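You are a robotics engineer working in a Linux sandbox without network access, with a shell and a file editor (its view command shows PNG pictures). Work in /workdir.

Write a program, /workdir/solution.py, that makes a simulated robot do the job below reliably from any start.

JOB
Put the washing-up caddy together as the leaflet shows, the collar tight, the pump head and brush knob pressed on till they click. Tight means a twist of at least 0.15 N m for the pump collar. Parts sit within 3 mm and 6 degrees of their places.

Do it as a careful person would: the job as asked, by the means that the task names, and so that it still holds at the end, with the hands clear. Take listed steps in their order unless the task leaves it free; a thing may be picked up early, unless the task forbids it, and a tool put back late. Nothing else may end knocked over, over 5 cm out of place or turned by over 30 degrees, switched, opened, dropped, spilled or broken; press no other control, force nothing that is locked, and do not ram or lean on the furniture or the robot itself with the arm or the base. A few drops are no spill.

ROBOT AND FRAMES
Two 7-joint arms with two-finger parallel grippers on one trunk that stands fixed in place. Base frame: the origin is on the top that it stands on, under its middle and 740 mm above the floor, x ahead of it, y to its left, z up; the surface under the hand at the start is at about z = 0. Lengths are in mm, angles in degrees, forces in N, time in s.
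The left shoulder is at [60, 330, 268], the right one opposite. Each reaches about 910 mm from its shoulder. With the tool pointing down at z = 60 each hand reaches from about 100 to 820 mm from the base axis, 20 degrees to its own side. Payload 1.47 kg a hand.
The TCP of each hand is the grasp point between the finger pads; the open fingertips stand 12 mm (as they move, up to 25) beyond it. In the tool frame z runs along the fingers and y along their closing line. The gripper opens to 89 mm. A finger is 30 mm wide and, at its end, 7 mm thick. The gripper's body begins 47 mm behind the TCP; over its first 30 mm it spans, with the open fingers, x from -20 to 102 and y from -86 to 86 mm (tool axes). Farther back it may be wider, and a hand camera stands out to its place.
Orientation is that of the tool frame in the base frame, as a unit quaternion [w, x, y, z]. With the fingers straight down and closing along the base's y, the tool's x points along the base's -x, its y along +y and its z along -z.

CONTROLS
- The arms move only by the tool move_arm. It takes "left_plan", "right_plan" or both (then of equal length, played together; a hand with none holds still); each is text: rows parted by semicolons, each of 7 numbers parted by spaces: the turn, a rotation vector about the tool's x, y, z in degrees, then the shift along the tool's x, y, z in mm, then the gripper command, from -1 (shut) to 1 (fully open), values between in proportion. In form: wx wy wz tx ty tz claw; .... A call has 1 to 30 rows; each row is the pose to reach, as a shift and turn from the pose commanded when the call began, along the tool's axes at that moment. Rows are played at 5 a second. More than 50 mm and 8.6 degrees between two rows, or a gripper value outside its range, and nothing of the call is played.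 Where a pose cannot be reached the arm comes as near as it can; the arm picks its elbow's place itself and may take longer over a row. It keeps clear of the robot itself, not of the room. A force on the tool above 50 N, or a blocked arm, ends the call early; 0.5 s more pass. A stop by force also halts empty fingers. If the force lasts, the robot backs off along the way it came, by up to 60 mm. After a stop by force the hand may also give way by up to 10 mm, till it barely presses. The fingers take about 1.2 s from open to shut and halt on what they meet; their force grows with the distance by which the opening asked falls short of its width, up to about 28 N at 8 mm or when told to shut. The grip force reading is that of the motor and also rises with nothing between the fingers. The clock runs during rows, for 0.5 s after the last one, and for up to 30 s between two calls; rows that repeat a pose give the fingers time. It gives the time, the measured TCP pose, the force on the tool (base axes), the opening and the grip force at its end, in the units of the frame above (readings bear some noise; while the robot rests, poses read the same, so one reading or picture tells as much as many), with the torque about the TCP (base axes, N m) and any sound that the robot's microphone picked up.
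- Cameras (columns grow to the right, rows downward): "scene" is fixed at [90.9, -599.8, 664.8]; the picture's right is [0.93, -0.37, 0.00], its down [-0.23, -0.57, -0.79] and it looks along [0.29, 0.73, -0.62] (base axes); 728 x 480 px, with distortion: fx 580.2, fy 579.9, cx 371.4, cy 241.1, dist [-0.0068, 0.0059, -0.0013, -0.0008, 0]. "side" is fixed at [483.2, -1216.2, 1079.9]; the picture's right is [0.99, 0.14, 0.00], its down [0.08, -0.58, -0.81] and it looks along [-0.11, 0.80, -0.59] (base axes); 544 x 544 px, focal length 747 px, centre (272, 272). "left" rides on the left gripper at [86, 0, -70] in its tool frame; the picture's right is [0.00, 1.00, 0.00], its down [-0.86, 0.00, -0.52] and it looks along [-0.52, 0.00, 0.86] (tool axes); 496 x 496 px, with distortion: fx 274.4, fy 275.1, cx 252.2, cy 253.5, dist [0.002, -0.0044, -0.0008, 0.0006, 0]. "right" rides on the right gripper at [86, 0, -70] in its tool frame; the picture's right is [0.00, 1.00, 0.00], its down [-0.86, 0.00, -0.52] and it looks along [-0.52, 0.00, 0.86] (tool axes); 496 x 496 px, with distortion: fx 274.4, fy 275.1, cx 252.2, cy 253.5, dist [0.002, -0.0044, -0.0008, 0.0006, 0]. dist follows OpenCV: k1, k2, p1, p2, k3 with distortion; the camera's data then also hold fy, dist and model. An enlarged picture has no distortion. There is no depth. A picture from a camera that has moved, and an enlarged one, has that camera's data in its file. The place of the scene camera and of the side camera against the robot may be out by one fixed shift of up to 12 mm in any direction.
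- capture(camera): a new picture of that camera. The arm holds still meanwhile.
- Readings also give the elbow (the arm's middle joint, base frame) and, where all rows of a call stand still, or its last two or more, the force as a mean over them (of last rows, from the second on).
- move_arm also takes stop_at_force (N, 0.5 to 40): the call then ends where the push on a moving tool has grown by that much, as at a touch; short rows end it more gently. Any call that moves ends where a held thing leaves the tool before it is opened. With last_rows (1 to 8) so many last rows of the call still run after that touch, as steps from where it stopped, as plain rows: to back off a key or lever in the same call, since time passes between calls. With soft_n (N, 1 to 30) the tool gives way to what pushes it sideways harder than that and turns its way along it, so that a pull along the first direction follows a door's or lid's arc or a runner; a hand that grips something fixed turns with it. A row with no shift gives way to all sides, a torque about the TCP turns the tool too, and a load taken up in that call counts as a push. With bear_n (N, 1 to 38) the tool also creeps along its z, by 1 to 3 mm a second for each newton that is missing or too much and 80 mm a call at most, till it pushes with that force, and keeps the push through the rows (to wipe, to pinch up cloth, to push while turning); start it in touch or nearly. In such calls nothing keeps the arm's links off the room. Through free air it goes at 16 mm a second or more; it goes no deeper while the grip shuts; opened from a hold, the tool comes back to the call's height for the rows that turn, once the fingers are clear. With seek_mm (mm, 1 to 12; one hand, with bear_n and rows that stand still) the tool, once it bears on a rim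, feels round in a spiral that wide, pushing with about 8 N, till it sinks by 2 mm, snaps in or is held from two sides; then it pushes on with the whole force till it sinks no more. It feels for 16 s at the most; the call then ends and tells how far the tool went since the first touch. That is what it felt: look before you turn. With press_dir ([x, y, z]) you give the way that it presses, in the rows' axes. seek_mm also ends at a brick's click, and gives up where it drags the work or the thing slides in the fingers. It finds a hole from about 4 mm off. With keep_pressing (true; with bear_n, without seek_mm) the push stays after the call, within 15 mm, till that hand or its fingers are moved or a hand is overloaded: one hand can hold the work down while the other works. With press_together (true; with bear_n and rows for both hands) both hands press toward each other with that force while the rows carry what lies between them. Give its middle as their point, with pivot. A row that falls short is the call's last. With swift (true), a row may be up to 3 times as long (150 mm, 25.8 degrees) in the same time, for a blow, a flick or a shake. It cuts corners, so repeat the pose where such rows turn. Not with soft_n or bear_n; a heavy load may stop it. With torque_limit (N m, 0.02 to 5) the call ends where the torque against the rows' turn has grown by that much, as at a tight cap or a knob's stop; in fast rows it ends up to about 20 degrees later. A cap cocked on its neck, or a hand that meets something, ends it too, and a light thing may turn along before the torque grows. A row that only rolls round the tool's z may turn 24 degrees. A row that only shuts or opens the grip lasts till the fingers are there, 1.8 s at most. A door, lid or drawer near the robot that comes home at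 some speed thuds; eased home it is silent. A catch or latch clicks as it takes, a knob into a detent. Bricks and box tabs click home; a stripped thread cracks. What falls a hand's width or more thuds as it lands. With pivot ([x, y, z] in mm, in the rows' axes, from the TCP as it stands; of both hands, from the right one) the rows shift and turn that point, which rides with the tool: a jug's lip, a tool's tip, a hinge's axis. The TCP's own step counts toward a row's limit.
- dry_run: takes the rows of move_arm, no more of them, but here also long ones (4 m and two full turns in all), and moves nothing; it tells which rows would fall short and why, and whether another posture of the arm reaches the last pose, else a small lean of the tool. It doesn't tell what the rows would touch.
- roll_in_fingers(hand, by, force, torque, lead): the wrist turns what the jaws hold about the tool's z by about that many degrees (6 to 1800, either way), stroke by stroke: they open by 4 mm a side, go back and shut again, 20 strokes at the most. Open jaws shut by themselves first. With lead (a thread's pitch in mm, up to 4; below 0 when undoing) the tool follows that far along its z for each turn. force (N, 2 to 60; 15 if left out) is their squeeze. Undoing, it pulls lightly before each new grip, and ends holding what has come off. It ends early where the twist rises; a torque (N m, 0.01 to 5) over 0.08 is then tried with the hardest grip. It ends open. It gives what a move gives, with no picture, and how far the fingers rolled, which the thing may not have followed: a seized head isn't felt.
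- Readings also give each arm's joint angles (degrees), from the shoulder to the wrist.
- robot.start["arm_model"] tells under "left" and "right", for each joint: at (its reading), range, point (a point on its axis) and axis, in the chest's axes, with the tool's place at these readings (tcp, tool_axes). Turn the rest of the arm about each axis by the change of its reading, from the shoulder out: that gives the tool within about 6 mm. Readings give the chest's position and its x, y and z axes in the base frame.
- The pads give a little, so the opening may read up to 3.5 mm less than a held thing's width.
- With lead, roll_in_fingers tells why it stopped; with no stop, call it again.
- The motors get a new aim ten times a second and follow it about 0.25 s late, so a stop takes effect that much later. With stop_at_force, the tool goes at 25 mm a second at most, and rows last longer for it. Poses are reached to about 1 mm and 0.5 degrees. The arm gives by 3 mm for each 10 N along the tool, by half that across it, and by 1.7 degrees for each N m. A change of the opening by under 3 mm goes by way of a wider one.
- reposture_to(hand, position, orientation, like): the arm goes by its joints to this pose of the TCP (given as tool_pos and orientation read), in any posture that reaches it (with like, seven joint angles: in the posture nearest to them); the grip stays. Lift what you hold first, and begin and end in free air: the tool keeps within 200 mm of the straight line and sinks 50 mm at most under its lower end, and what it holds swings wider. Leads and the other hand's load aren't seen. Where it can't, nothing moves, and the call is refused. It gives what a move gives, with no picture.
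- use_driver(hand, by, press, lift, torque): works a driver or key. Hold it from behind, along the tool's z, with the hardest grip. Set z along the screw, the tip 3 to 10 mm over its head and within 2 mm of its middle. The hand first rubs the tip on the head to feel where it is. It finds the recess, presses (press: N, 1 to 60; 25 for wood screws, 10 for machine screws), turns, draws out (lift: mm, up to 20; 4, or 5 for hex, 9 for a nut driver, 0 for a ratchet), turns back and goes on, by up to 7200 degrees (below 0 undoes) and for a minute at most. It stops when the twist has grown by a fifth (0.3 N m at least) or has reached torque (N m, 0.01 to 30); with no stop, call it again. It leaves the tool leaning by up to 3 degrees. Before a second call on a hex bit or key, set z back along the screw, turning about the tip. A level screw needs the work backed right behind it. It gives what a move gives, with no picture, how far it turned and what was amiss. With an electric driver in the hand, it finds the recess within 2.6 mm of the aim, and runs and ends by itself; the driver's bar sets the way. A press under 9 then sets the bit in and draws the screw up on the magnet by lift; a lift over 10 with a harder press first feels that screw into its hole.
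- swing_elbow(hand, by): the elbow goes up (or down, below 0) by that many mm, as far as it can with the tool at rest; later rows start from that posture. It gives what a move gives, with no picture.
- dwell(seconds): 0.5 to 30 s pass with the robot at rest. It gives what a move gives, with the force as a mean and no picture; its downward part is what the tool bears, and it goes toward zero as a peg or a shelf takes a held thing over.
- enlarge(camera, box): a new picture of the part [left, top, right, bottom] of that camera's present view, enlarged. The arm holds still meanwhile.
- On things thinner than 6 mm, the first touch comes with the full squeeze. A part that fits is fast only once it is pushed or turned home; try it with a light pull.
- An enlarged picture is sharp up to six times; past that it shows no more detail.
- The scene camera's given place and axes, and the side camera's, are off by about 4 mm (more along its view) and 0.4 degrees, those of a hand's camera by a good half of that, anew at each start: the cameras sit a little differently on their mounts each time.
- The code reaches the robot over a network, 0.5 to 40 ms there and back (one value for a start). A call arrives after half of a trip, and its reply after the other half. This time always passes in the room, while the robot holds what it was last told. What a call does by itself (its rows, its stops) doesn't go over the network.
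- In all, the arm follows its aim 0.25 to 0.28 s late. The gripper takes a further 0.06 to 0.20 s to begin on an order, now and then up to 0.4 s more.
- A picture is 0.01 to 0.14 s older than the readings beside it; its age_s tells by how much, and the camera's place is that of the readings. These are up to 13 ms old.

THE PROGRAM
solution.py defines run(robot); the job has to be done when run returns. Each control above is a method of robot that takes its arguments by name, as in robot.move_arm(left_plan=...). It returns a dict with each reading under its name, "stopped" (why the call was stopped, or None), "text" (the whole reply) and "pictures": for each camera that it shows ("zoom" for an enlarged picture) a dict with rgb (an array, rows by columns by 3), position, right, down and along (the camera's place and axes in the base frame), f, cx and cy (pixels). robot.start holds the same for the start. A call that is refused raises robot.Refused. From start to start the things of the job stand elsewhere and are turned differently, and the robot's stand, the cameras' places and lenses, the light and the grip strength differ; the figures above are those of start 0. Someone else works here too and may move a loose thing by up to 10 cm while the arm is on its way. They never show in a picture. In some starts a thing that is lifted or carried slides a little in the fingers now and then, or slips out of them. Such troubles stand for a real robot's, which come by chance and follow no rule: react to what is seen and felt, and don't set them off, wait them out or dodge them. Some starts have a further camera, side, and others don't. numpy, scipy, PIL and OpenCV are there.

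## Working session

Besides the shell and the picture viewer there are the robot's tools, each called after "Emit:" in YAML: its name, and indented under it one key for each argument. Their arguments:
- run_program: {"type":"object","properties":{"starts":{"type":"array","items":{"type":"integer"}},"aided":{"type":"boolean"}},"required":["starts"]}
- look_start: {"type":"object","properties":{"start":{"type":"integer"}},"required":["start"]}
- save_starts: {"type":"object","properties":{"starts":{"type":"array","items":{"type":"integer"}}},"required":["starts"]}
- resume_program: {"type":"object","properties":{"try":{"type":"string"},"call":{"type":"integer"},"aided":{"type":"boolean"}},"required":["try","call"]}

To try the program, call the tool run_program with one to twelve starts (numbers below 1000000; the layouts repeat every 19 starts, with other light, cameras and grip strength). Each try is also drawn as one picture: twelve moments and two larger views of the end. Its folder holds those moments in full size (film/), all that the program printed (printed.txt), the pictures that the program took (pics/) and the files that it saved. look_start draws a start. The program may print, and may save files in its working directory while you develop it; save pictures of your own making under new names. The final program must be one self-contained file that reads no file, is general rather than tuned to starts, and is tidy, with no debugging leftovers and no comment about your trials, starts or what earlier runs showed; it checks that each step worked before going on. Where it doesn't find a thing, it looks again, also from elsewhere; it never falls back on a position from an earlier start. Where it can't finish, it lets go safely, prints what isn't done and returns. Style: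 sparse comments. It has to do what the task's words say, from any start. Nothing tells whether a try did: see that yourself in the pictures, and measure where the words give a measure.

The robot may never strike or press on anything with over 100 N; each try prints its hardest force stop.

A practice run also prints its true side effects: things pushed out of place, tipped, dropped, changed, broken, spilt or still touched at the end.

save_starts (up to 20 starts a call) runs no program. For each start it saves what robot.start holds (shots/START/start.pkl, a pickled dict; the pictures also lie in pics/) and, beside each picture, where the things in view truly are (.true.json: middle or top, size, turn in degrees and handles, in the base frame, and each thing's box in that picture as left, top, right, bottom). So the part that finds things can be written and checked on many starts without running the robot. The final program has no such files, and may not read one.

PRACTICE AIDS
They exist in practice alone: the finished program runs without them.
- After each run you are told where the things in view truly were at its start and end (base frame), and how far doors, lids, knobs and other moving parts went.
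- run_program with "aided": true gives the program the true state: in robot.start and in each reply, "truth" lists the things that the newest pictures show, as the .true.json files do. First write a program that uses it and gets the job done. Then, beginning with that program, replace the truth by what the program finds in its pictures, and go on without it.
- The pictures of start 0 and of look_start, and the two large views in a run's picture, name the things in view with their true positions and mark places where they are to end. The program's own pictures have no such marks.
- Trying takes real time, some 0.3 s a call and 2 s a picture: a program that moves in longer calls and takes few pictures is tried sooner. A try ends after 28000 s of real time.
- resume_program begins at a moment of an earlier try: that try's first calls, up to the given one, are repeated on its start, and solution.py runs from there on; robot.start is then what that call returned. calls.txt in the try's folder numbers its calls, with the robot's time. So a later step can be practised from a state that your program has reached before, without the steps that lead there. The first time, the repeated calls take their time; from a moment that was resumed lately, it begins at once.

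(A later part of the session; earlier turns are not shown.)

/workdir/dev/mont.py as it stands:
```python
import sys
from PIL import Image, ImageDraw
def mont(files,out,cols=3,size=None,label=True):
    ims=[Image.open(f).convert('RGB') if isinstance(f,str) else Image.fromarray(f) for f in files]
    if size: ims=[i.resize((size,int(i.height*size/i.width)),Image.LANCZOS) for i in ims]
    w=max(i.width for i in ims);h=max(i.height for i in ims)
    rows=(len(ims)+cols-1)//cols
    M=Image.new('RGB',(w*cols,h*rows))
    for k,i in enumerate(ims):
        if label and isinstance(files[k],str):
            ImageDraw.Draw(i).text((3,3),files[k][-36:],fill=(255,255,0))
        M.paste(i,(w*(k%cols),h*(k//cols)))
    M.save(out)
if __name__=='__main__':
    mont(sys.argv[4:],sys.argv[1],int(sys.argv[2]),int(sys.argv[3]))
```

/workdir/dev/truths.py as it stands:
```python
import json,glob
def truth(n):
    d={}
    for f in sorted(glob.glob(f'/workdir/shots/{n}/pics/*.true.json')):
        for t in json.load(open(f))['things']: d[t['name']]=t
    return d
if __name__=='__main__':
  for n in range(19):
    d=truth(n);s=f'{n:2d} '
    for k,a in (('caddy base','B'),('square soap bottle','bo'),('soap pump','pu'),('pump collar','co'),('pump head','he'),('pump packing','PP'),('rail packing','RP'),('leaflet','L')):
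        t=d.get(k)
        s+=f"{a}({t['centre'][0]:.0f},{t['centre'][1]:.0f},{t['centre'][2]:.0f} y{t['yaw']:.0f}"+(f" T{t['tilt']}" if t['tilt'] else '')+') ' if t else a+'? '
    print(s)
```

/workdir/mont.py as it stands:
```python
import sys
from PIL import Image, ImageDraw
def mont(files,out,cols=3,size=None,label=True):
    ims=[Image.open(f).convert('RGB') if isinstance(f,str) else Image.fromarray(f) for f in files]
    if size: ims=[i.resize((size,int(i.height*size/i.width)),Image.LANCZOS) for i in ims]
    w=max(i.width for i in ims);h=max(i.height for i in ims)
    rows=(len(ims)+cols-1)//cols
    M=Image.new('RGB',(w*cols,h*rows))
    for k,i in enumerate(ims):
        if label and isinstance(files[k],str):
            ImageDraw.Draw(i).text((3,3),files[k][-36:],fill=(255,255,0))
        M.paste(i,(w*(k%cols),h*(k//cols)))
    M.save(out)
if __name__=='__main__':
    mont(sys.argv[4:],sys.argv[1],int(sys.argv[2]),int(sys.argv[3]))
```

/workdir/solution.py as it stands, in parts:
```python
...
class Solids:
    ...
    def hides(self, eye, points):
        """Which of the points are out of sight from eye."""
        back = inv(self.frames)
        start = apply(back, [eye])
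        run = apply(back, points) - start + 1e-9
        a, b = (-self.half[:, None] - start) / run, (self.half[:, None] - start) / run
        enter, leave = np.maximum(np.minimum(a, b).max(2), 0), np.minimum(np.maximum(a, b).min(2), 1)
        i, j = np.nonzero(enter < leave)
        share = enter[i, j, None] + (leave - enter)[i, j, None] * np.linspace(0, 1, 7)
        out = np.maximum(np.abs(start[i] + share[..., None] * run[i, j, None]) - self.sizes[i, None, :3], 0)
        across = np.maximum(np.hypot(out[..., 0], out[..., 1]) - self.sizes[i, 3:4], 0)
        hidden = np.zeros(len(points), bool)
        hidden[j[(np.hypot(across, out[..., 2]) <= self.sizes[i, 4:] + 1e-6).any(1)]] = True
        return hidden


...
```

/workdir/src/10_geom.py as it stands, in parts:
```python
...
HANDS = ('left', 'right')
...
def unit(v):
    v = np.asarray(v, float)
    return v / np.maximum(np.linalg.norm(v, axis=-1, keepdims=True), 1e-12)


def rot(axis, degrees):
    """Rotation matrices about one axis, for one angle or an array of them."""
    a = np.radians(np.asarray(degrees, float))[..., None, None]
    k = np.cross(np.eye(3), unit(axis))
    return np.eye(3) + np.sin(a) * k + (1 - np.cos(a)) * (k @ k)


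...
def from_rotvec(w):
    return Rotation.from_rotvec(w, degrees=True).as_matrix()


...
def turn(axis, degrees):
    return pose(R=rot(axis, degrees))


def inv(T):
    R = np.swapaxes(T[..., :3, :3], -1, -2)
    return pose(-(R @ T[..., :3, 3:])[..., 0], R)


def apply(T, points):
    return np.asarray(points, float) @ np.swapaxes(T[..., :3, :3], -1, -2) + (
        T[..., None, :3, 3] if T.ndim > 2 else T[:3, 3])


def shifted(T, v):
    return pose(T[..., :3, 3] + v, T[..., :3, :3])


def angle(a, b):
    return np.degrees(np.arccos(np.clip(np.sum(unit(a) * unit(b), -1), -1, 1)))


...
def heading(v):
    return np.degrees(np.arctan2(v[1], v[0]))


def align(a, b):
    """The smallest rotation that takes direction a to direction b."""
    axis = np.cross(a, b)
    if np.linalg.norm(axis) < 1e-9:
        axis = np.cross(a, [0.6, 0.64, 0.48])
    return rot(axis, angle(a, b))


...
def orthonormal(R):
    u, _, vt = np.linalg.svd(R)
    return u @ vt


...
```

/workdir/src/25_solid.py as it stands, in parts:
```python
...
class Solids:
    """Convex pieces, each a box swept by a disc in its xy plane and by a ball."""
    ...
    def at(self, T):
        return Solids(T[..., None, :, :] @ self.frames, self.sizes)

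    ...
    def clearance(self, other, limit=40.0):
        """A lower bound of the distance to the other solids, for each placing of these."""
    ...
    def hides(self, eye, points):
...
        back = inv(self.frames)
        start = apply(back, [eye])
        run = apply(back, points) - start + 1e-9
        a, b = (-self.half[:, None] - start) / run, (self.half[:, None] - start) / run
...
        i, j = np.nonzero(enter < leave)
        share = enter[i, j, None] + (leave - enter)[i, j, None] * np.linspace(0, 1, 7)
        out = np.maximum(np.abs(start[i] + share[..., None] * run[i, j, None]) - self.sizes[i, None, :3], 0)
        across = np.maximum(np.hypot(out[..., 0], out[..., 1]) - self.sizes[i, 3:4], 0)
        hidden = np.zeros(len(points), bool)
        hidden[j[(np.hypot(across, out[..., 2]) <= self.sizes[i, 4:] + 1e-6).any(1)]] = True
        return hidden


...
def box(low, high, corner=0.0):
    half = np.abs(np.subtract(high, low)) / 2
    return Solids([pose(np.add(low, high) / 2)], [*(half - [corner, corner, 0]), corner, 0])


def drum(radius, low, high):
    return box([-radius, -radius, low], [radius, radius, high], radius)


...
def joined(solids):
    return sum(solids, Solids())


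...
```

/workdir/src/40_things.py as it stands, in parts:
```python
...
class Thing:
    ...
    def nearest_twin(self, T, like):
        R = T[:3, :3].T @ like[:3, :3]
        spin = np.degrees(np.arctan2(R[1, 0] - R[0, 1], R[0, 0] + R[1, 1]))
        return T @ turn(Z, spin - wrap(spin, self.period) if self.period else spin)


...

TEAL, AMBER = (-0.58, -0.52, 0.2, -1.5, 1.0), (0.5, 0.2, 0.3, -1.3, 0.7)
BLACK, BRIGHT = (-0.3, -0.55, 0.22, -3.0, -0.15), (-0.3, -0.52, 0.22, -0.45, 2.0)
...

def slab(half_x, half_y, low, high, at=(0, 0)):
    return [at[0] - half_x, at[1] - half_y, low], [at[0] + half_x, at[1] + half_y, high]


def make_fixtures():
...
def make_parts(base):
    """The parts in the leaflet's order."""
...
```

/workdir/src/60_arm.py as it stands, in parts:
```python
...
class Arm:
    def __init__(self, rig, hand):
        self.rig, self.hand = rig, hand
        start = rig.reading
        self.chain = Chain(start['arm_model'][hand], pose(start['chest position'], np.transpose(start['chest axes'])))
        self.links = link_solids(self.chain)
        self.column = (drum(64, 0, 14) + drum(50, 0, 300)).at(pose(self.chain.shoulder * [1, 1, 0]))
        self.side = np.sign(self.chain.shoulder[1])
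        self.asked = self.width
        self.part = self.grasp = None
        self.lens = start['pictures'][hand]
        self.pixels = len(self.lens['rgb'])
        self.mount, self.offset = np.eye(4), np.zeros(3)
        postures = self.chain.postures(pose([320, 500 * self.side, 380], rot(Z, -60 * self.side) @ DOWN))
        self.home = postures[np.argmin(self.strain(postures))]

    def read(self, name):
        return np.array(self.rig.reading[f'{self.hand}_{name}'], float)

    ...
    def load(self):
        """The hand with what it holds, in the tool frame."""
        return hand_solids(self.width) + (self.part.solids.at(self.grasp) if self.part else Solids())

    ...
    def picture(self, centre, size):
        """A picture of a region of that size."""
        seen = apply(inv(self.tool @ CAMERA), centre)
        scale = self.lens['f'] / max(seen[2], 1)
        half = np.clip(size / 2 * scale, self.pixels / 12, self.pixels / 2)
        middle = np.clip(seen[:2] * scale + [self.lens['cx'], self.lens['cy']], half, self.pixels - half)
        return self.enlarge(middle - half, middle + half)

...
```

View /workdir/v/a.png

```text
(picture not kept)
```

```bash
cd /workdir && ls src && cat > src/50_vision.py <<'E'


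# ---------------------------------------------------------------- pictures

CHANNELS = np.array([[0.33, 0.33, 0.33], [1.2, -1.2, 0], [0, 1.2, -1.2]], np.float32)


def sample(image, pixels, border=cv2.BORDER_CONSTANT):
    return cv2.remap(image, pixels.astype(np.float32), None, cv2.INTER_LINEAR, borderMode=border)


def octave(pixels):
    return 2 ** (round(2 * np.log2(max(pixels, 1))) / 2)


class View:
    """A picture from a hand's camera, and the parts of the robot that stood in its way."""

    def __init__(self, picture, arm, blinds):
        self.rgb, self.f, self.centre = picture['rgb'], picture['f'], np.array([picture['cx'], picture['cy']])
        self.given = pose(picture['position'], orthonormal(np.transpose([picture[k] for k in ('right', 'down', 'along')])))
        self.arm, self.blinds = arm, blinds

    @property
    def pose(self):
        return shifted(self.given @ self.arm.mount, self.arm.offset)

    @property
    def eye(self):
        return self.pose[:3, 3]

    def project(self, points):
        T = self.pose
        seen = (points - T[:3, 3]) @ T[:3, :3]
        return seen[..., :2] / np.maximum(seen[..., 2:], 1) * self.f + self.centre, seen[..., 2]

    def normals(self, points, directions):
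        along = unit(self.project(points + 0.01 * directions)[0] - self.project(points)[0])
        return along[:, ::-1] * [1, -1]

    def frames(self, points, margin=2):
        pixels, depth = self.project(points)
        return (depth > 30) & (pixels > margin).all(-1) & (pixels < np.array(self.rgb.shape[1::-1]) - 1 - margin).all(-1)

    def shows(self, points, others):
        """Which of the points are in the picture and hidden neither by the robot nor by the other things."""
        shown = self.frames(points)
        if shown.any():
            shown[shown] = ~self.blinds.hides(self.eye, points[shown])
        for other in others:
            eye, local = apply(inv(other.pose), self.eye), apply(inv(other.pose), points)
            near = shown & (np.linalg.norm(np.cross(unit(local - eye), other.mesh.middle - eye), axis=1) < other.mesh.radius)
            if near.any():
                shown[near] = ~other.mesh.hides(eye, local[near])
        return shown

    def contour(self, thing, T, count, others):
        points, directions, _ = thing.mesh.contour(apply(inv(T), self.eye), count)
        shown = self.shows(apply(T, points), others)
        return points[shown], directions[shown]

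    @functools.lru_cache(24)
    def smooth(self, pixels):
        return cv2.GaussianBlur(self.rgb.astype(np.float32), (0, 0), 0.6 * pixels)

    @functools.lru_cache(60)
    def grain(self, pixels):
        """Edges within that distance, as the cosine and sine of twice their normal's angle; and a plane of ones."""
        fine = max(1.0, pixels / 2)
        image = np.log(self.smooth(fine) + 20) @ CHANNELS.T
        dx, dy = (cv2.Sobel(image, -1, *way, scale=fine / 4) for way in ((1, 0), (0, 1)))
        tensor = np.dstack([(dx * dx - dy * dy).sum(2), 2 * (dx * dy).sum(2), (dx * dx + dy * dy).sum(2)])
        tensor = cv2.GaussianBlur(tensor, (0, 0), 0.7 * pixels)
        tensor[..., :2] /= tensor[..., 2:] + 0.09 ** 2
        tensor[..., 2] = 1
        return tensor

    def colours(self):
        logs = np.log(self.smooth(1.5) + 4)
        return np.dstack([logs[..., 0] - logs[..., 1], logs[..., 1] - logs[..., 2], logs.mean(2)])

    @functools.lru_cache(40)
    def tinted(self, tint):
        """Where the colour is near the tint: log red/green, log green/blue, their spread, least and most log brightness."""
        colours = self.colours() - self.arm.table_colour
        near = np.linalg.norm(colours[..., :2] - tint[:2], axis=2) < tint[2]
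        return (near & (colours[..., 2] > tint[3]) & (colours[..., 2] < tint[4])).astype(np.float32)

    def edges(self, points, directions, reach):
        """The picture's edges within reach of these: their pixels, normals and weights."""
        pixels, depth = self.project(points)
        normals = self.normals(points, directions)
        span = reach * self.f / np.median(depth)
        step = max(0.7, span / 8)
        count = max(3, int(np.ceil(span / step))) + 1
        across = np.arange(-count - 1, count + 2)
        along = np.array([-1.5, 0, 1.5]) * max(step, 1)
        grid = (pixels[:, None, None] + normals[:, None, None] * (across * step)[:, None, None]
                + (normals[:, ::-1] * [1, -1])[:, None, None] * along[:, None])
        profile = sample(self.smooth(octave(step)), grid.reshape(len(points), -1, 2), cv2.BORDER_REPLICATE)
        profile = profile.reshape(len(points), -1, 3, 3).mean(2)
        slope = np.linalg.norm((profile[:, 2:] - profile[:, :-2]) @ CHANNELS.T, axis=2) / (profile.mean((1, 2))[:, None] + 25)
        a, b, c = slope[:, :-2], slope[:, 1:-1], slope[:, 2:]
        peak = (b >= a) & (b > c)
        offset = across[2:-2] + np.where(peak, 0.5 * (a - c) / np.minimum(a - 2 * b + c, -1e-9), 0)
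        strength = peak * b / (b + 0.12)
        best = np.arange(len(points)), np.argmax(strength * np.exp(-0.5 * (offset / (0.6 * count)) ** 2), 1)
        return pixels + normals * (offset[best] * step)[:, None], normals, strength[best]


def doubled(normals):
    return np.stack([normals[:, 0] ** 2 - normals[:, 1] ** 2, 2 * normals[:, 0] * normals[:, 1]], 1)


# ---------------------------------------------------------------- fitting shapes to pictures

FREE = np.diag(1 / np.array([8, 8, 8, 15, 15, 15]) ** 2)
RESTING = np.diag(1 / np.array([8, 8, 0.05, 0.1, 0.1, 15]) ** 2)


def refine(thing, T, views, others, stiffness=FREE, reach=3.0):
    """The pose near T at which the thing's edges lie best on the pictures' edges."""
    middle = apply(T, thing.mesh.middle)
    start, change = T, np.zeros(6)
    for now in np.maximum(reach * np.array([1, 0.8, 0.6, 0.45, 0.3, 0.2, 0.15]), 0.6):
        rows = []
        for view in views:
            points, directions = view.contour(thing, T, 160, others)
            if len(points) < 5:
                continue
            points, directions = apply(T, points), directions @ T[:3, :3].T
            found, normals, weight = view.edges(points, directions, now)
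            pixels, depth = view.project(points)
            push = np.c_[normals, -np.sum(normals * (pixels - view.centre), 1) / view.f] @ view.pose[:3, :3].T
            rows.append(np.c_[push, np.radians(np.cross(points - middle, push)),
                              np.sum((found - pixels) * normals, 1) * depth / view.f, weight,
                              np.maximum(now / 5, 0.5 * depth / view.f)])
        if not rows:
            break
        rows = np.vstack(rows)
        J, (miss, weight, noise) = rows[:, :6], rows[:, 6:].T
        trust = weight / (4 * noise) ** 2
        for _ in range(4):
            step = np.linalg.solve(J.T @ (J * trust[:, None]) + stiffness, J.T @ (trust * miss) - stiffness @ change)
            trust = weight / ((4 * noise) ** 2 + 16 * (miss - J @ step) ** 2)
        change = change + step
        T = pose(middle + change[:3], from_rotvec(change[3:])) @ shifted(start, -middle)
    return T


def agreement(thing, T, views, others):
    """How well the thing's edges at T show in the pictures, from 0 to 1."""
    total = count = 0
    for view in views:
        points, directions = view.contour(thing, T, 120, others)
        if len(points):
            points, directions = apply(T, points), directions @ T[:3, :3].T
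            pixels, depth = view.project(points)
            grain = sample(view.grain(octave(0.6 * view.f / np.median(depth))), pixels[None])[0]
            total += np.sum(grain[:, :2] * doubled(view.normals(points, directions)))
            count += len(points)
    return total / (count + 10)


def match(thing, views, shapes, spots, step, others):
    """A rough agreement for each of the poses (shapes), shifted to each of the spots, which lie near each other."""
    sums = np.zeros((len(shapes), len(spots), 2))
    centre = spots.mean(0)
    middles = spots + apply(shapes[0], thing.mesh.middle)
    small = thing.mesh.radius < 70
    for view in views:
        depth = np.median(view.project(middles)[1])
        shown = view.shows(middles, others) if small else view.frames(middles, -thing.mesh.radius * view.f / max(depth, 30))
        if not shown.any():
            continue
        grain, camera = view.grain(octave(0.6 * step * view.f / max(depth, 100))), view.pose
        shifts = ((spots[shown] - centre) @ camera[:3, :3]).astype(np.float32)
        for k, T in enumerate(shifted(shapes, centre)):
            points, directions, _ = thing.mesh.contour(apply(inv(T), camera[:3, 3]), 50 if small else 90)
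            points, directions = apply(T, points), directions @ T[:3, :3].T
            seen = shifts[:, None] + apply(inv(camera), points).astype(np.float32)
            found = sample(grain, seen[..., :2] / np.maximum(seen[..., 2:], 1) * np.float32(view.f) + view.centre.astype(np.float32))
            sums[k, shown, 0] += found[..., :2].reshape(len(found), -1) @ doubled(view.normals(points, directions)).ravel()
            sums[k, shown, 1] += found[..., 2].sum(1)
    return sums[..., 0] / (sums[..., 1] + 25)


def best_fits(thing, views, others, guesses, stiffness, reach, count):
    """Refines the best few of the scored poses that differ from each other; gives them scored anew, best first."""
    chosen = []
    for _, T in sorted(guesses, key=lambda guess: -guess[0])[:400]:
        corners = apply(T, thing.mesh.vertices[::7])
        if all(np.abs(apply(thing.nearest_twin(other, T), thing.mesh.vertices[::7]) - corners).max() > 2.5 * reach
               for other in chosen):
            chosen.append(T)
            if len(chosen) == count:
                break
    fits = [refine(thing, T, views, others, stiffness, reach) for T in chosen]
    return sorted([(agreement(thing, T, views, others), T) for T in fits], key=lambda fit: -fit[0])


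def peaks(scores, shapes, spots, count=30):
    flat = np.argsort(scores, axis=None)[-count:]
    return [(scores[k, i], shifted(shapes[k], spots[i])) for k, i in zip(*np.unravel_index(flat, scores.shape))]


def lattice(*axes):
    return np.stack(np.meshgrid(*axes, indexing='ij'), -1).reshape(-1, len(axes))


def steps(half, step):
    return np.arange(-int(half / step), int(half / step) + 1) * step
E
python - <<'E'
import re
s=open('/workdir/src/25_solid.py').read()
s=s.replace('''        """Which of the points are out of sight from eye."""''','''        """Which of the points are out of sight from eye; the camera's own housing does not count."""''')
s=s.replace("enter, leave = np.maximum(np.minimum(a, b).max(2), 0), np.minimum(np.maximum(a, b).min(2), 1)",
"enter = np.maximum(np.minimum(a, b).max(2), 30 / np.linalg.norm(points - eye, axis=1))\n        leave = np.minimum(np.maximum(a, b).min(2), 1)")
open('/workdir/src/25_solid.py','w').write(s)
E
cat > dev/env.py <<'E'
import sys,json,glob,pickle,time,os
sys.path.insert(0,'/workdir')
for f in sorted(glob.glob('/workdir/src/[1-5]*.py')): exec(compile(open(f).read(),f,'exec'))
from mont import mont
exec(open('/workdir/dev/truths.py').read().split("if __name__")[0])
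np.set_printoptions(precision=2,suppress=True,linewidth=170)
NAMES={'base':'caddy base','leaflet':'leaflet','pump packing':'pump packing','rail packing':'rail packing','bottle':'square soap bottle','pump':'soap pump','collar':'pump collar','pump head':'pump head','grate':'sponge grate','brush head':'brush head','knob':'brush knob','rail':'cloth rail'}
class FakeArm:
    def __init__(s): s.mount=np.eye(4);s.offset=np.zeros(3);s.table_colour=None
def survey(n):
    LOG,start=pickle.load(open(f'/workdir/runs/016_start{n}/log.pkl','rb'))
    arms={h:FakeArm() for h in HANDS}
    V=[View(l['pic'],arms[l['hand']],joined((drum(64,0,14)+drum(50,0,300)).at(pose([60,y,0])) for y in(330,-330))) for l in LOG]
    for h,a in arms.items(): a.table_colour=np.median(np.concatenate([v.colours()[::8,::8].reshape(-1,3) for v in V if v.arm is a]),0)
    return V
def draw(v,thing,T,im=None,col=(255,0,255),others=(),sc=1):
    if im is None: im=cv2.resize(v.rgb,None,fx=sc,fy=sc,interpolation=cv2.INTER_CUBIC)
    P,D=v.contour(thing,T,int(500),others)
    for x,y in (v.project(apply(T,P))[0]+0.5)*sc-0.5: cv2.circle(im,(int(x*16),int(y*16)),7,col,-1,cv2.LINE_AA,4)
    return im
E
cat > dev/t10.py <<'E'
exec(open('/workdir/dev/env.py').read())
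out={}
for n in (19,21,24,25,26,29,30,31,35,37):
    V=survey(n);t=truth(n%19)
    for name,off in (('caddy base',[0,0,17]),('square soap bottle',[0,0,0]),('pump collar',[0,0,0]),('pump head',[0,0,0]),('soap pump',[0,0,28]),('soap pump',[0,0,42]),('brush knob',[0,0,0]),('brush head',[0,0,0]),('red baby t-shirt',[0,0,0]),('yellow baby t-shirt',[0,0,0]),('leaflet',[-75,195,-100]),('sponge grate',[0,0,15])):
        if name not in t: continue
        p=np.array(t[name]['centre'])+off
        for v in V:
            if v.shows(p[None],[])[0]:
                u=v.project(p)[0].round().astype(int);c=(v.colours()-v.arm.table_colour)[max(u[1]-4,0):u[1]+5,max(u[0]-4,0):u[0]+5].reshape(-1,3)
                out.setdefault(name+str(off[2]),[]).append(c)
    print(n,[v.arm.table_colour for v in V[::6]])
for k,c in out.items():
    c=np.vstack(c);print(k.ljust(24),np.percentile(c,[5,50,95],axis=0).T.round(2).tolist())
E
python dev/t10.py
```

```text
10_geom.py
20_kin.py
25_solid.py
30_mesh.py
40_things.py
60_arm.py
19 [array([0.17, 0.29, 4.81], dtype=float32), array([0.14, 0.28, 4.99], dtype=float32)]
21 [array([0.17, 0.24, 4.86], dtype=float32), array([0.18, 0.27, 4.94], dtype=float32)]
24 [array([0.24, 0.37, 4.83], dtype=float32), array([0.18, 0.34, 4.85], dtype=float32)]
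25 [array([0.17, 0.28, 4.89], dtype=float32), array([0.19, 0.3 , 4.86], dtype=float32)]
26 [array([0.22, 0.27, 4.86], dtype=float32), array([0.2 , 0.29, 4.84], dtype=float32)]
29 [array([0.19, 0.32, 4.84], dtype=float32), array([0.2 , 0.33, 4.9 ], dtype=float32)]
30 [array([0.2 , 0.28, 4.88], dtype=float32), array([0.18, 0.28, 4.79], dtype=float32)]
31 [array([0.2 , 0.3 , 4.86], dtype=float32), array([0.2 , 0.31, 4.77], dtype=float32)]
35 [array([0.2 , 0.33, 4.76], dtype=float32), array([0.17, 0.32, 4.88], dtype=float32)]
37 [array([0.17, 0.28, 4.87], dtype=float32), array([0.22, 0.29, 4.87], dtype=float32)]
caddy base17             [[-0.45, -0.36, -0.3], [-0.34, -0.32, -0.31], [-0.02, 0.21, 0.43]]
square soap bottle0      [[0.14, 0.37, 0.55], [-0.07, 0.33, 1.12], [-1.73, -0.38, 0.07]]
pump collar0             [[-0.2, -0.1, 0.06], [-0.33, -0.22, 0.03], [-2.06, -0.79, -0.22]]
pump head0               [[-0.21, -0.17, 0.0], [-0.33, -0.29, -0.03], [-1.21, -0.54, -0.17]]
soap pump28              [[-0.2, -0.18, -0.14], [-0.29, -0.26, -0.24], [-1.0, -0.75, 0.47]]
soap pump42              [[-0.19, -0.16, -0.12], [-0.31, -0.28, -0.23], [-1.11, -0.87, -0.23]]
brush knob0              [[0.01, 0.03, 0.08], [0.01, 0.05, 0.14], [-0.02, 0.2, 0.33]]
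brush head0              [[0.01, 0.05, 0.11], [0.02, 0.09, 0.2], [-0.44, 0.0, 0.29]]
red baby t-shirt0        [[0.5, 0.51, 0.54], [-0.23, -0.22, -0.21], [-0.48, -0.33, -0.22]]
leaflet-100              [[-0.18, -0.16, -0.16], [-0.26, -0.24, -0.23], [0.17, 0.32, 0.43]]
sponge grate15           [[-0.19, -0.13, -0.01], [-0.3, -0.23, -0.04], [-0.54, -0.02, 0.57]]
yellow baby t-shirt0     [[-0.02, -0.01, 0.0], [0.52, 0.55, 0.58], [-0.2, 0.02, 0.16]]
```

```bash
cd /workdir && python - <<'E'
s=open('src/40_things.py').read()
a=s.index("TEAL, AMBER");b=s.index("def slab")
s=s[:a]+'''TEAL, AMBER = (-0.38, -0.32, 0.13, -1.2, 1.0), (0.4, 0.42, 0.36, -1.4, 0.6)
BLACK, BRIGHT = (-0.18, -0.28, 0.13, -3.0, -0.1), (-0.18, -0.27, 0.13, -0.7, 2.0)
CLOTHS = (0.54, -0.22, 0.16, -2.0, 1.0), (-0.01, 0.6, 0.2, -2.0, 1.0)


'''+s[b:]
open('src/40_things.py','w').write(s)
s=open('src/50_vision.py').read()
a=s.index("    @functools.lru_cache(40)");b=s.index("    def edges(")
s=s[:a]+'''    @functools.lru_cache(40)
    def tinted(self, tint):
        """How many pixels away the tint is: log red/green, log green/blue, their spread, least and most log brightness."""
        colours = self.colours() - self.arm.table_colour
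        near = np.linalg.norm(colours[..., :2] - tint[:2], axis=2) < tint[2]
        near &= (colours[..., 2] > tint[3]) & (colours[..., 2] < tint[4])
        return cv2.distanceTransform(1 - near.astype(np.uint8), cv2.DIST_L2, 3)

'''+s[b:]
open('src/50_vision.py','w').write(s)
E
cat > src/55_scene.py <<'E'


# ---------------------------------------------------------------- what is on the table

TABLE = np.array([[70, -640], [640, 640]])


def tint_share(tint, views, points, within, others):
    """Of the views that show each point, the share in which the tint is within that distance of it."""
    votes = np.zeros((2, len(points)))
    for view in views:
        shown = np.flatnonzero(view.shows(points, others))
        if len(shown):
            pixels, depth = view.project(points[shown])
            columns, rows = np.round(pixels).astype(int).T
            votes[0, shown] += view.tinted(tint)[rows, columns] * depth / view.f <= within
            votes[1, shown] += 1
    return votes[0] / np.maximum(votes[1], 1)


def spun(thing, ups, step):
    """Orientations with each of the directions up, at all headings that look different."""
    yaw_step = min(30, np.degrees(1.4 * step / thing.mesh.radius))
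    turns = []
    for up in unit(ups):
        span = (thing.period or 1) if abs(up[2]) > 0.999 else 360
        turns.append(rot(Z, np.linspace(0, span, int(np.ceil(span / yaw_step)), endpoint=False)) @ align(up, Z))
    return np.concatenate(turns)


def all_ups(thing, step):
    """Directions in the thing's frame, that many degrees apart, less those that look the same."""
    ups = []
    for tilt in np.arange(0, 180.1, step):
        count = int(thing.period * np.sin(np.radians(tilt)) / step) + 1
        ups += list(rot(Z, np.linspace(0, thing.period, count, endpoint=False)) @ rot(Y, tilt) @ Z)
    return ups


def standing(thing, turns, sink=0.0):
    """Poses with these orientations, the middle over the origin and the lowest point that far under it."""
    low = (turns[:, 2] @ thing.mesh.vertices.T).min(1)
    return pose(-(turns @ thing.mesh.middle) * [1, 1, 0] - (low + sink)[:, None] * Z, turns)


class Scene:
    def __init__(self):
        self.base, self.leaflet, *self.packings = self.fixtures = make_fixtures()
        self.parts = make_parts(self.base)
        self.cloths = Solids()

    def others(self, thing=None):
        return [other for other in (*self.fixtures, *self.parts) if other.sure and other is not thing]

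    def level(self, xy, thing):
        """The height of what a thing would stand on."""
        level = np.zeros(len(xy))
        for support in (self.base, *self.packings):
            if support.sure and isinstance(thing, Part):
                solids = support.solids.at(support.pose)
                for frame, half in zip(solids.frames, solids.half):
                    inside = np.abs(apply(inv(frame), np.c_[xy, level])[:, :2]) < half[:2] + 1
                    level = np.maximum(level, inside.all(1) * (frame[2, 3] + half[2]))
        return level

    def scan(self, thing, views, area, any_way=False):
        """Scored poses in an area for a thing that rests as it mostly does, or that lies any way; best first."""
        others = self.others(thing)
        step = np.clip(thing.mesh.radius / 14, 3.0, 9.0) * (1.3 if any_way else 1)
        xy = lattice(*[np.arange(low, high, step) for low, high in np.transpose(area)])
        floor = np.c_[xy, self.level(xy, thing)]
        if any_way:
            groups = [(up, sink) for up in all_ups(thing, 22.5) for sink in [np.array([-6, 0, 7])]]
        else:
            groups = [(up, np.array([sink])) for up, sink in thing.rests]
        guesses = []
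        for up, sinks in groups:
            shapes = standing(thing, spun(thing, [up], step))
            if thing is self.leaflet:
                shapes = shapes[shapes[:, 0, 1] > 0.9]
            spots = np.vstack([floor - sink * Z for sink in sinks])
            if thing.tint:
                spots = spots[tint_share(thing.tint, views, spots + apply(shapes[0], thing.mesh.middle), 7, others) > 0.6]
            tiles = np.floor((spots[:, :2] - area[0]) / (40 * step)) @ [1, 1000]
            for tile in np.unique(tiles):
                some = spots[tiles == tile]
                guesses += peaks(match(thing, views, shapes, some, step, others), shapes, some)
        taken = joined(other.solids.at(other.pose) for other in others if other not in self.packings and other is not self.base)
        guesses = sorted(guesses, key=lambda guess: -guess[0])[:400]
        if guesses:
            free = thing.solids.at(np.array([T for _, T in guesses])).clearance(taken, 0) > -6
            guesses = list(itertools.compress(guesses, free))
        return best_fits(thing, views, others, guesses, FREE if any_way else RESTING, step, 5)

    def find_cloths(self, views):
        """Boxes round the garments, in two layers."""
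        step, self.cloths = 8, Solids()
        axes = [np.arange(low, high, step) for low, high in ((0, 700), (-800, 800))]
        for tint, (z, top) in itertools.product(CLOTHS, ((12, 30), (42, 72))):
            points = lattice(*axes, [z])
            filled = tint_share(tint, views, points, 2, self.others()).reshape(len(axes[0]), -1) > 0.8
            labels, count = ndimage.label(ndimage.binary_opening(filled))
            for label in range(1, count + 1):
                cells = points[labels.ravel() == label]
                if len(cells) > 20:
                    frame = turn(Z, heading(np.linalg.svd(cells - cells.mean(0), full_matrices=False)[2][0]))
                    cells = apply(inv(frame), cells)
                    for piece in np.array_split(cells[np.argsort(cells[:, 0])], 3):
                        self.cloths += box([*piece.min(0)[:2] - 3, 0], [*piece.max(0)[:2] + 3, top], 8).at(frame)
E
cat > dev/t11.py <<'E'
exec(open('/workdir/dev/env.py').read())
for n in map(int,sys.argv[1:]):
    V=survey(n);t=truth(n%19);S=Scene();print('start',n)
    P={p.name:p for p in S.parts}
    for th in [*S.fixtures]+[P[k] for k in('pump','bottle','grate','brush head','knob','rail','collar','pump head')]:
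        t0=time.time();area=TABLE
        if th is S.leaflet: area=np.array([[450,-300],[700,300]])
        if th.name in('grate','brush head','knob','rail'): c=S.packings[1].pose[:2,3];area=np.array([c-130,c+130])
        fits=S.scan(th,V,area)
        if not fits: print(th.name,'none');continue
        th.pose=fits[0][1];th.sure=True;tr=t.get(NAMES[th.name])
        far=[s for s,T in fits if np.linalg.norm(apply(T,th.mesh.middle)-th.middle)>15]
        print(f"  {th.name:13s} {time.time()-t0:4.1f}s sc {fits[0][0]:.2f} next {fits[1][0] if len(fits)>1 else 0:.2f} far {max(far+[0]):.2f}",th.middle-tr['centre'] if tr else None,'yaw %.0f/%.0f tilt %.0f/%.0f'%(heading(th.pose[:3,0]),tr['yaw'],angle(th.pose[:3,2],Z),tr['tilt']) if tr else '')
    S.find_cloths(V)
    ims=[]
    for v in V:
        im=None
        for th in S.others(): im=draw(v,th,th.pose,im,others=S.others(th))
        ims.append(im)
    mont(ims,f'/workdir/v/f{n}.png',4)
E
python dev/t11.py 31 19
```

```text
start 31
  base           3.0s sc 0.57 next 0.26 far 0.19 [-1.79  0.66 -0.5 ] yaw -45/-45 tilt 0/0
  leaflet        1.8s sc 0.79 next 0.55 far 0.28 [ 1.9   1.84 -0.5 ] yaw -93/-93 tilt 0/0
  pump packing  16.6s sc 0.58 next 0.53 far 0.33 [-0.92 -2.48 -0.  ] yaw -91/-92 tilt 0/0
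  rail packing   8.9s sc 0.74 next 0.49 far 0.49 [-1.33  0.47  0.01] yaw 92/-88 tilt 0/0
  pump           4.7s sc 0.37 next 0.31 far 0.31 [  88.52 -388.01  -65.81] yaw -93/-92 tilt 84/0
  bottle         2.0s sc 0.70 next 0.69 far 0.46 [-0.77 -2.14 -0.3 ] yaw 14/-60 tilt 90/90
  grate          2.7s sc 0.77 next 0.66 far 0.00 [-1.18  0.22  0.26] yaw 90/90 tilt 0/0
  brush head     7.0s sc 0.60 next 0.42 far 0.00 [-1.53  0.84  0.01] yaw -0/-88 tilt 0/0
  knob           3.4s sc 0.53 next 0.36 far 0.23 [-1.48  0.68 -0.49] yaw 1/-76 tilt 0/0
  rail           4.2s sc 0.74 next 0.47 far 0.47 [-0.5  -0.22 -0.15] yaw 2/2 tilt 0/0
  collar         5.4s sc 0.51 next 0.30 far 0.30 [-1.27  1.93 -0.5 ] yaw 0/-107 tilt 0/0
  pump head     11.1s sc 0.61 next 0.50 far 0.25 [-0.93 -2.76 -0.5 ] yaw 97/97 tilt 180/180
start 19
  base           3.1s sc 0.65 next 0.40 far 0.40 [ 0.93 -0.33 -0.5 ] yaw 131/131 tilt 0/0
  leaflet        1.5s sc 0.74 next 0.53 far 0.53 [ 3.95 -1.84 -0.5 ] yaw -90/-90 tilt 0/0
  pump packing  16.9s sc 0.57 next 0.51 far 0.35 [ 1.04 -0.43  0.  ] yaw -90/-90 tilt 0/0
  rail packing   9.7s sc 0.56 next 0.56 far 0.42 [ 2.42 -1.97  0.  ] yaw 87/-94 tilt 0/0
  pump           4.9s sc 0.35 next 0.35 far 0.35 [ 112.18 -328.05  -65.8 ] yaw 90/-90 tilt 84/1
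  bottle         2.2s sc 0.63 next 0.62 far 0.33 [ 1.08 -0.45  0.  ] yaw 46/136 tilt 0/0
  grate          2.9s sc 0.66 next 0.63 far 0.38 [ 2.32 -1.95  0.25] yaw 96/-84 tilt 0/0
  brush head     9.8s sc 0.51 next 0.37 far 0.37 [ 1.69 -2.67 -0.  ] yaw -1/-94 tilt 0/0
  knob           4.8s sc 0.53 next 0.36 far 0.00 [ 2.08  0.1  -0.5 ] yaw -2/160 tilt 0/0
  rail           6.2s sc 0.65 next 0.53 far 0.29 [ 1.11 -3.19 -0.15] yaw -4/-4 tilt 0/0
  collar         5.4s sc 0.50 next 0.38 far 0.38 [ 1.09  0.42 -7.5 ] yaw -5/165 tilt 0/38
  pump head     13.0s sc 0.65 next 0.49 far 0.45 [ 0.01 -1.36 -0.5 ] yaw -93/-94 tilt 0/0
```

```bash
cd /workdir && python -m cProfile -s tottime dev/t11.py 31 2>&1 | sed -n '14,45p' | cut -c1-150; env | grep -i -E "thread|omp"
```

```text
         44566175 function calls (44548687 primitive calls) in 97.489 seconds

   Ordered by: internal time

   ncalls  tottime  percall  cumtime  percall filename:lineno(function)
      303   23.671    0.078   72.756    0.240 50_vision.py:166(match)
  1071385   10.033    0.000   10.033    0.000 {method 'reduce' of 'numpy.ufunc' objects}
    46488    9.732    0.000    9.732    0.000 {remap}
    53685    4.674    0.000    4.674    0.000 {method 'reshape' of 'numpy.ndarray' objects}
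    56871    4.629    0.000   19.425    0.000 30_mesh.py:72(hides)
   287548    4.084    0.000   12.959    0.000 numeric.py:1556(cross)
  1839105    3.184    0.000    5.037    0.000 numeric.py:1420(normalize_axis_tuple)
   615998    2.616    0.000    8.415    0.000 _linalg.py:2623(norm)
    49614    2.601    0.000   24.838    0.001 30_mesh.py:91(contour)
   284658    2.171    0.000    2.641    0.000 10_geom.py:52(apply)
   919549    2.168    0.000    8.199    0.000 numeric.py:1482(moveaxis)
   438185    2.122    0.000    7.218    0.000 10_geom.py:16(unit)
       56    1.750    0.031    1.750    0.031 {method 'encode' of 'ImagingEncoder' objects}
   111960    1.569    0.000    2.802    0.000 50_vision.py:32(project)
     9504    1.398    0.000   19.358    0.002 50_vision.py:45(shows)
   106485    1.242    0.000    2.257    0.000 30_mesh.py:69(facing)
    61623    1.231    0.000    1.231    0.000 {method 'nonzero' of 'numpy.ndarray' objects}
   945003    1.190    0.000    1.190    0.000 {method 'astype' of 'numpy.ndarray' objects}
   428645    1.166    0.000    2.829    0.000 10_geom.py:36(pose)
   226294    0.881    0.000    2.730    0.000 10_geom.py:47(inv)
7360438/7359020    0.762    0.000    0.762    0.000 {built-in method builtins.len}
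  3678210    0.632    0.000    0.942    0.000 numeric.py:1469(<genexpr>)
     4490    0.612    0.000    2.203    0.000 25_solid.py:37(hides)
   428800    0.552    0.000    0.605    0.000 _stride_tricks_impl.py:413(_broadcast_shape)
       74    0.528    0.007    1.745    0.024 50_vision.py:66(grain)
  2856501    0.518    0.000    0.518    0.000 {built-in method builtins.isinstance}
   428765    0.503    0.000    1.373    0.000 _stride_tricks_impl.py:433(broadcast_shapes)
```

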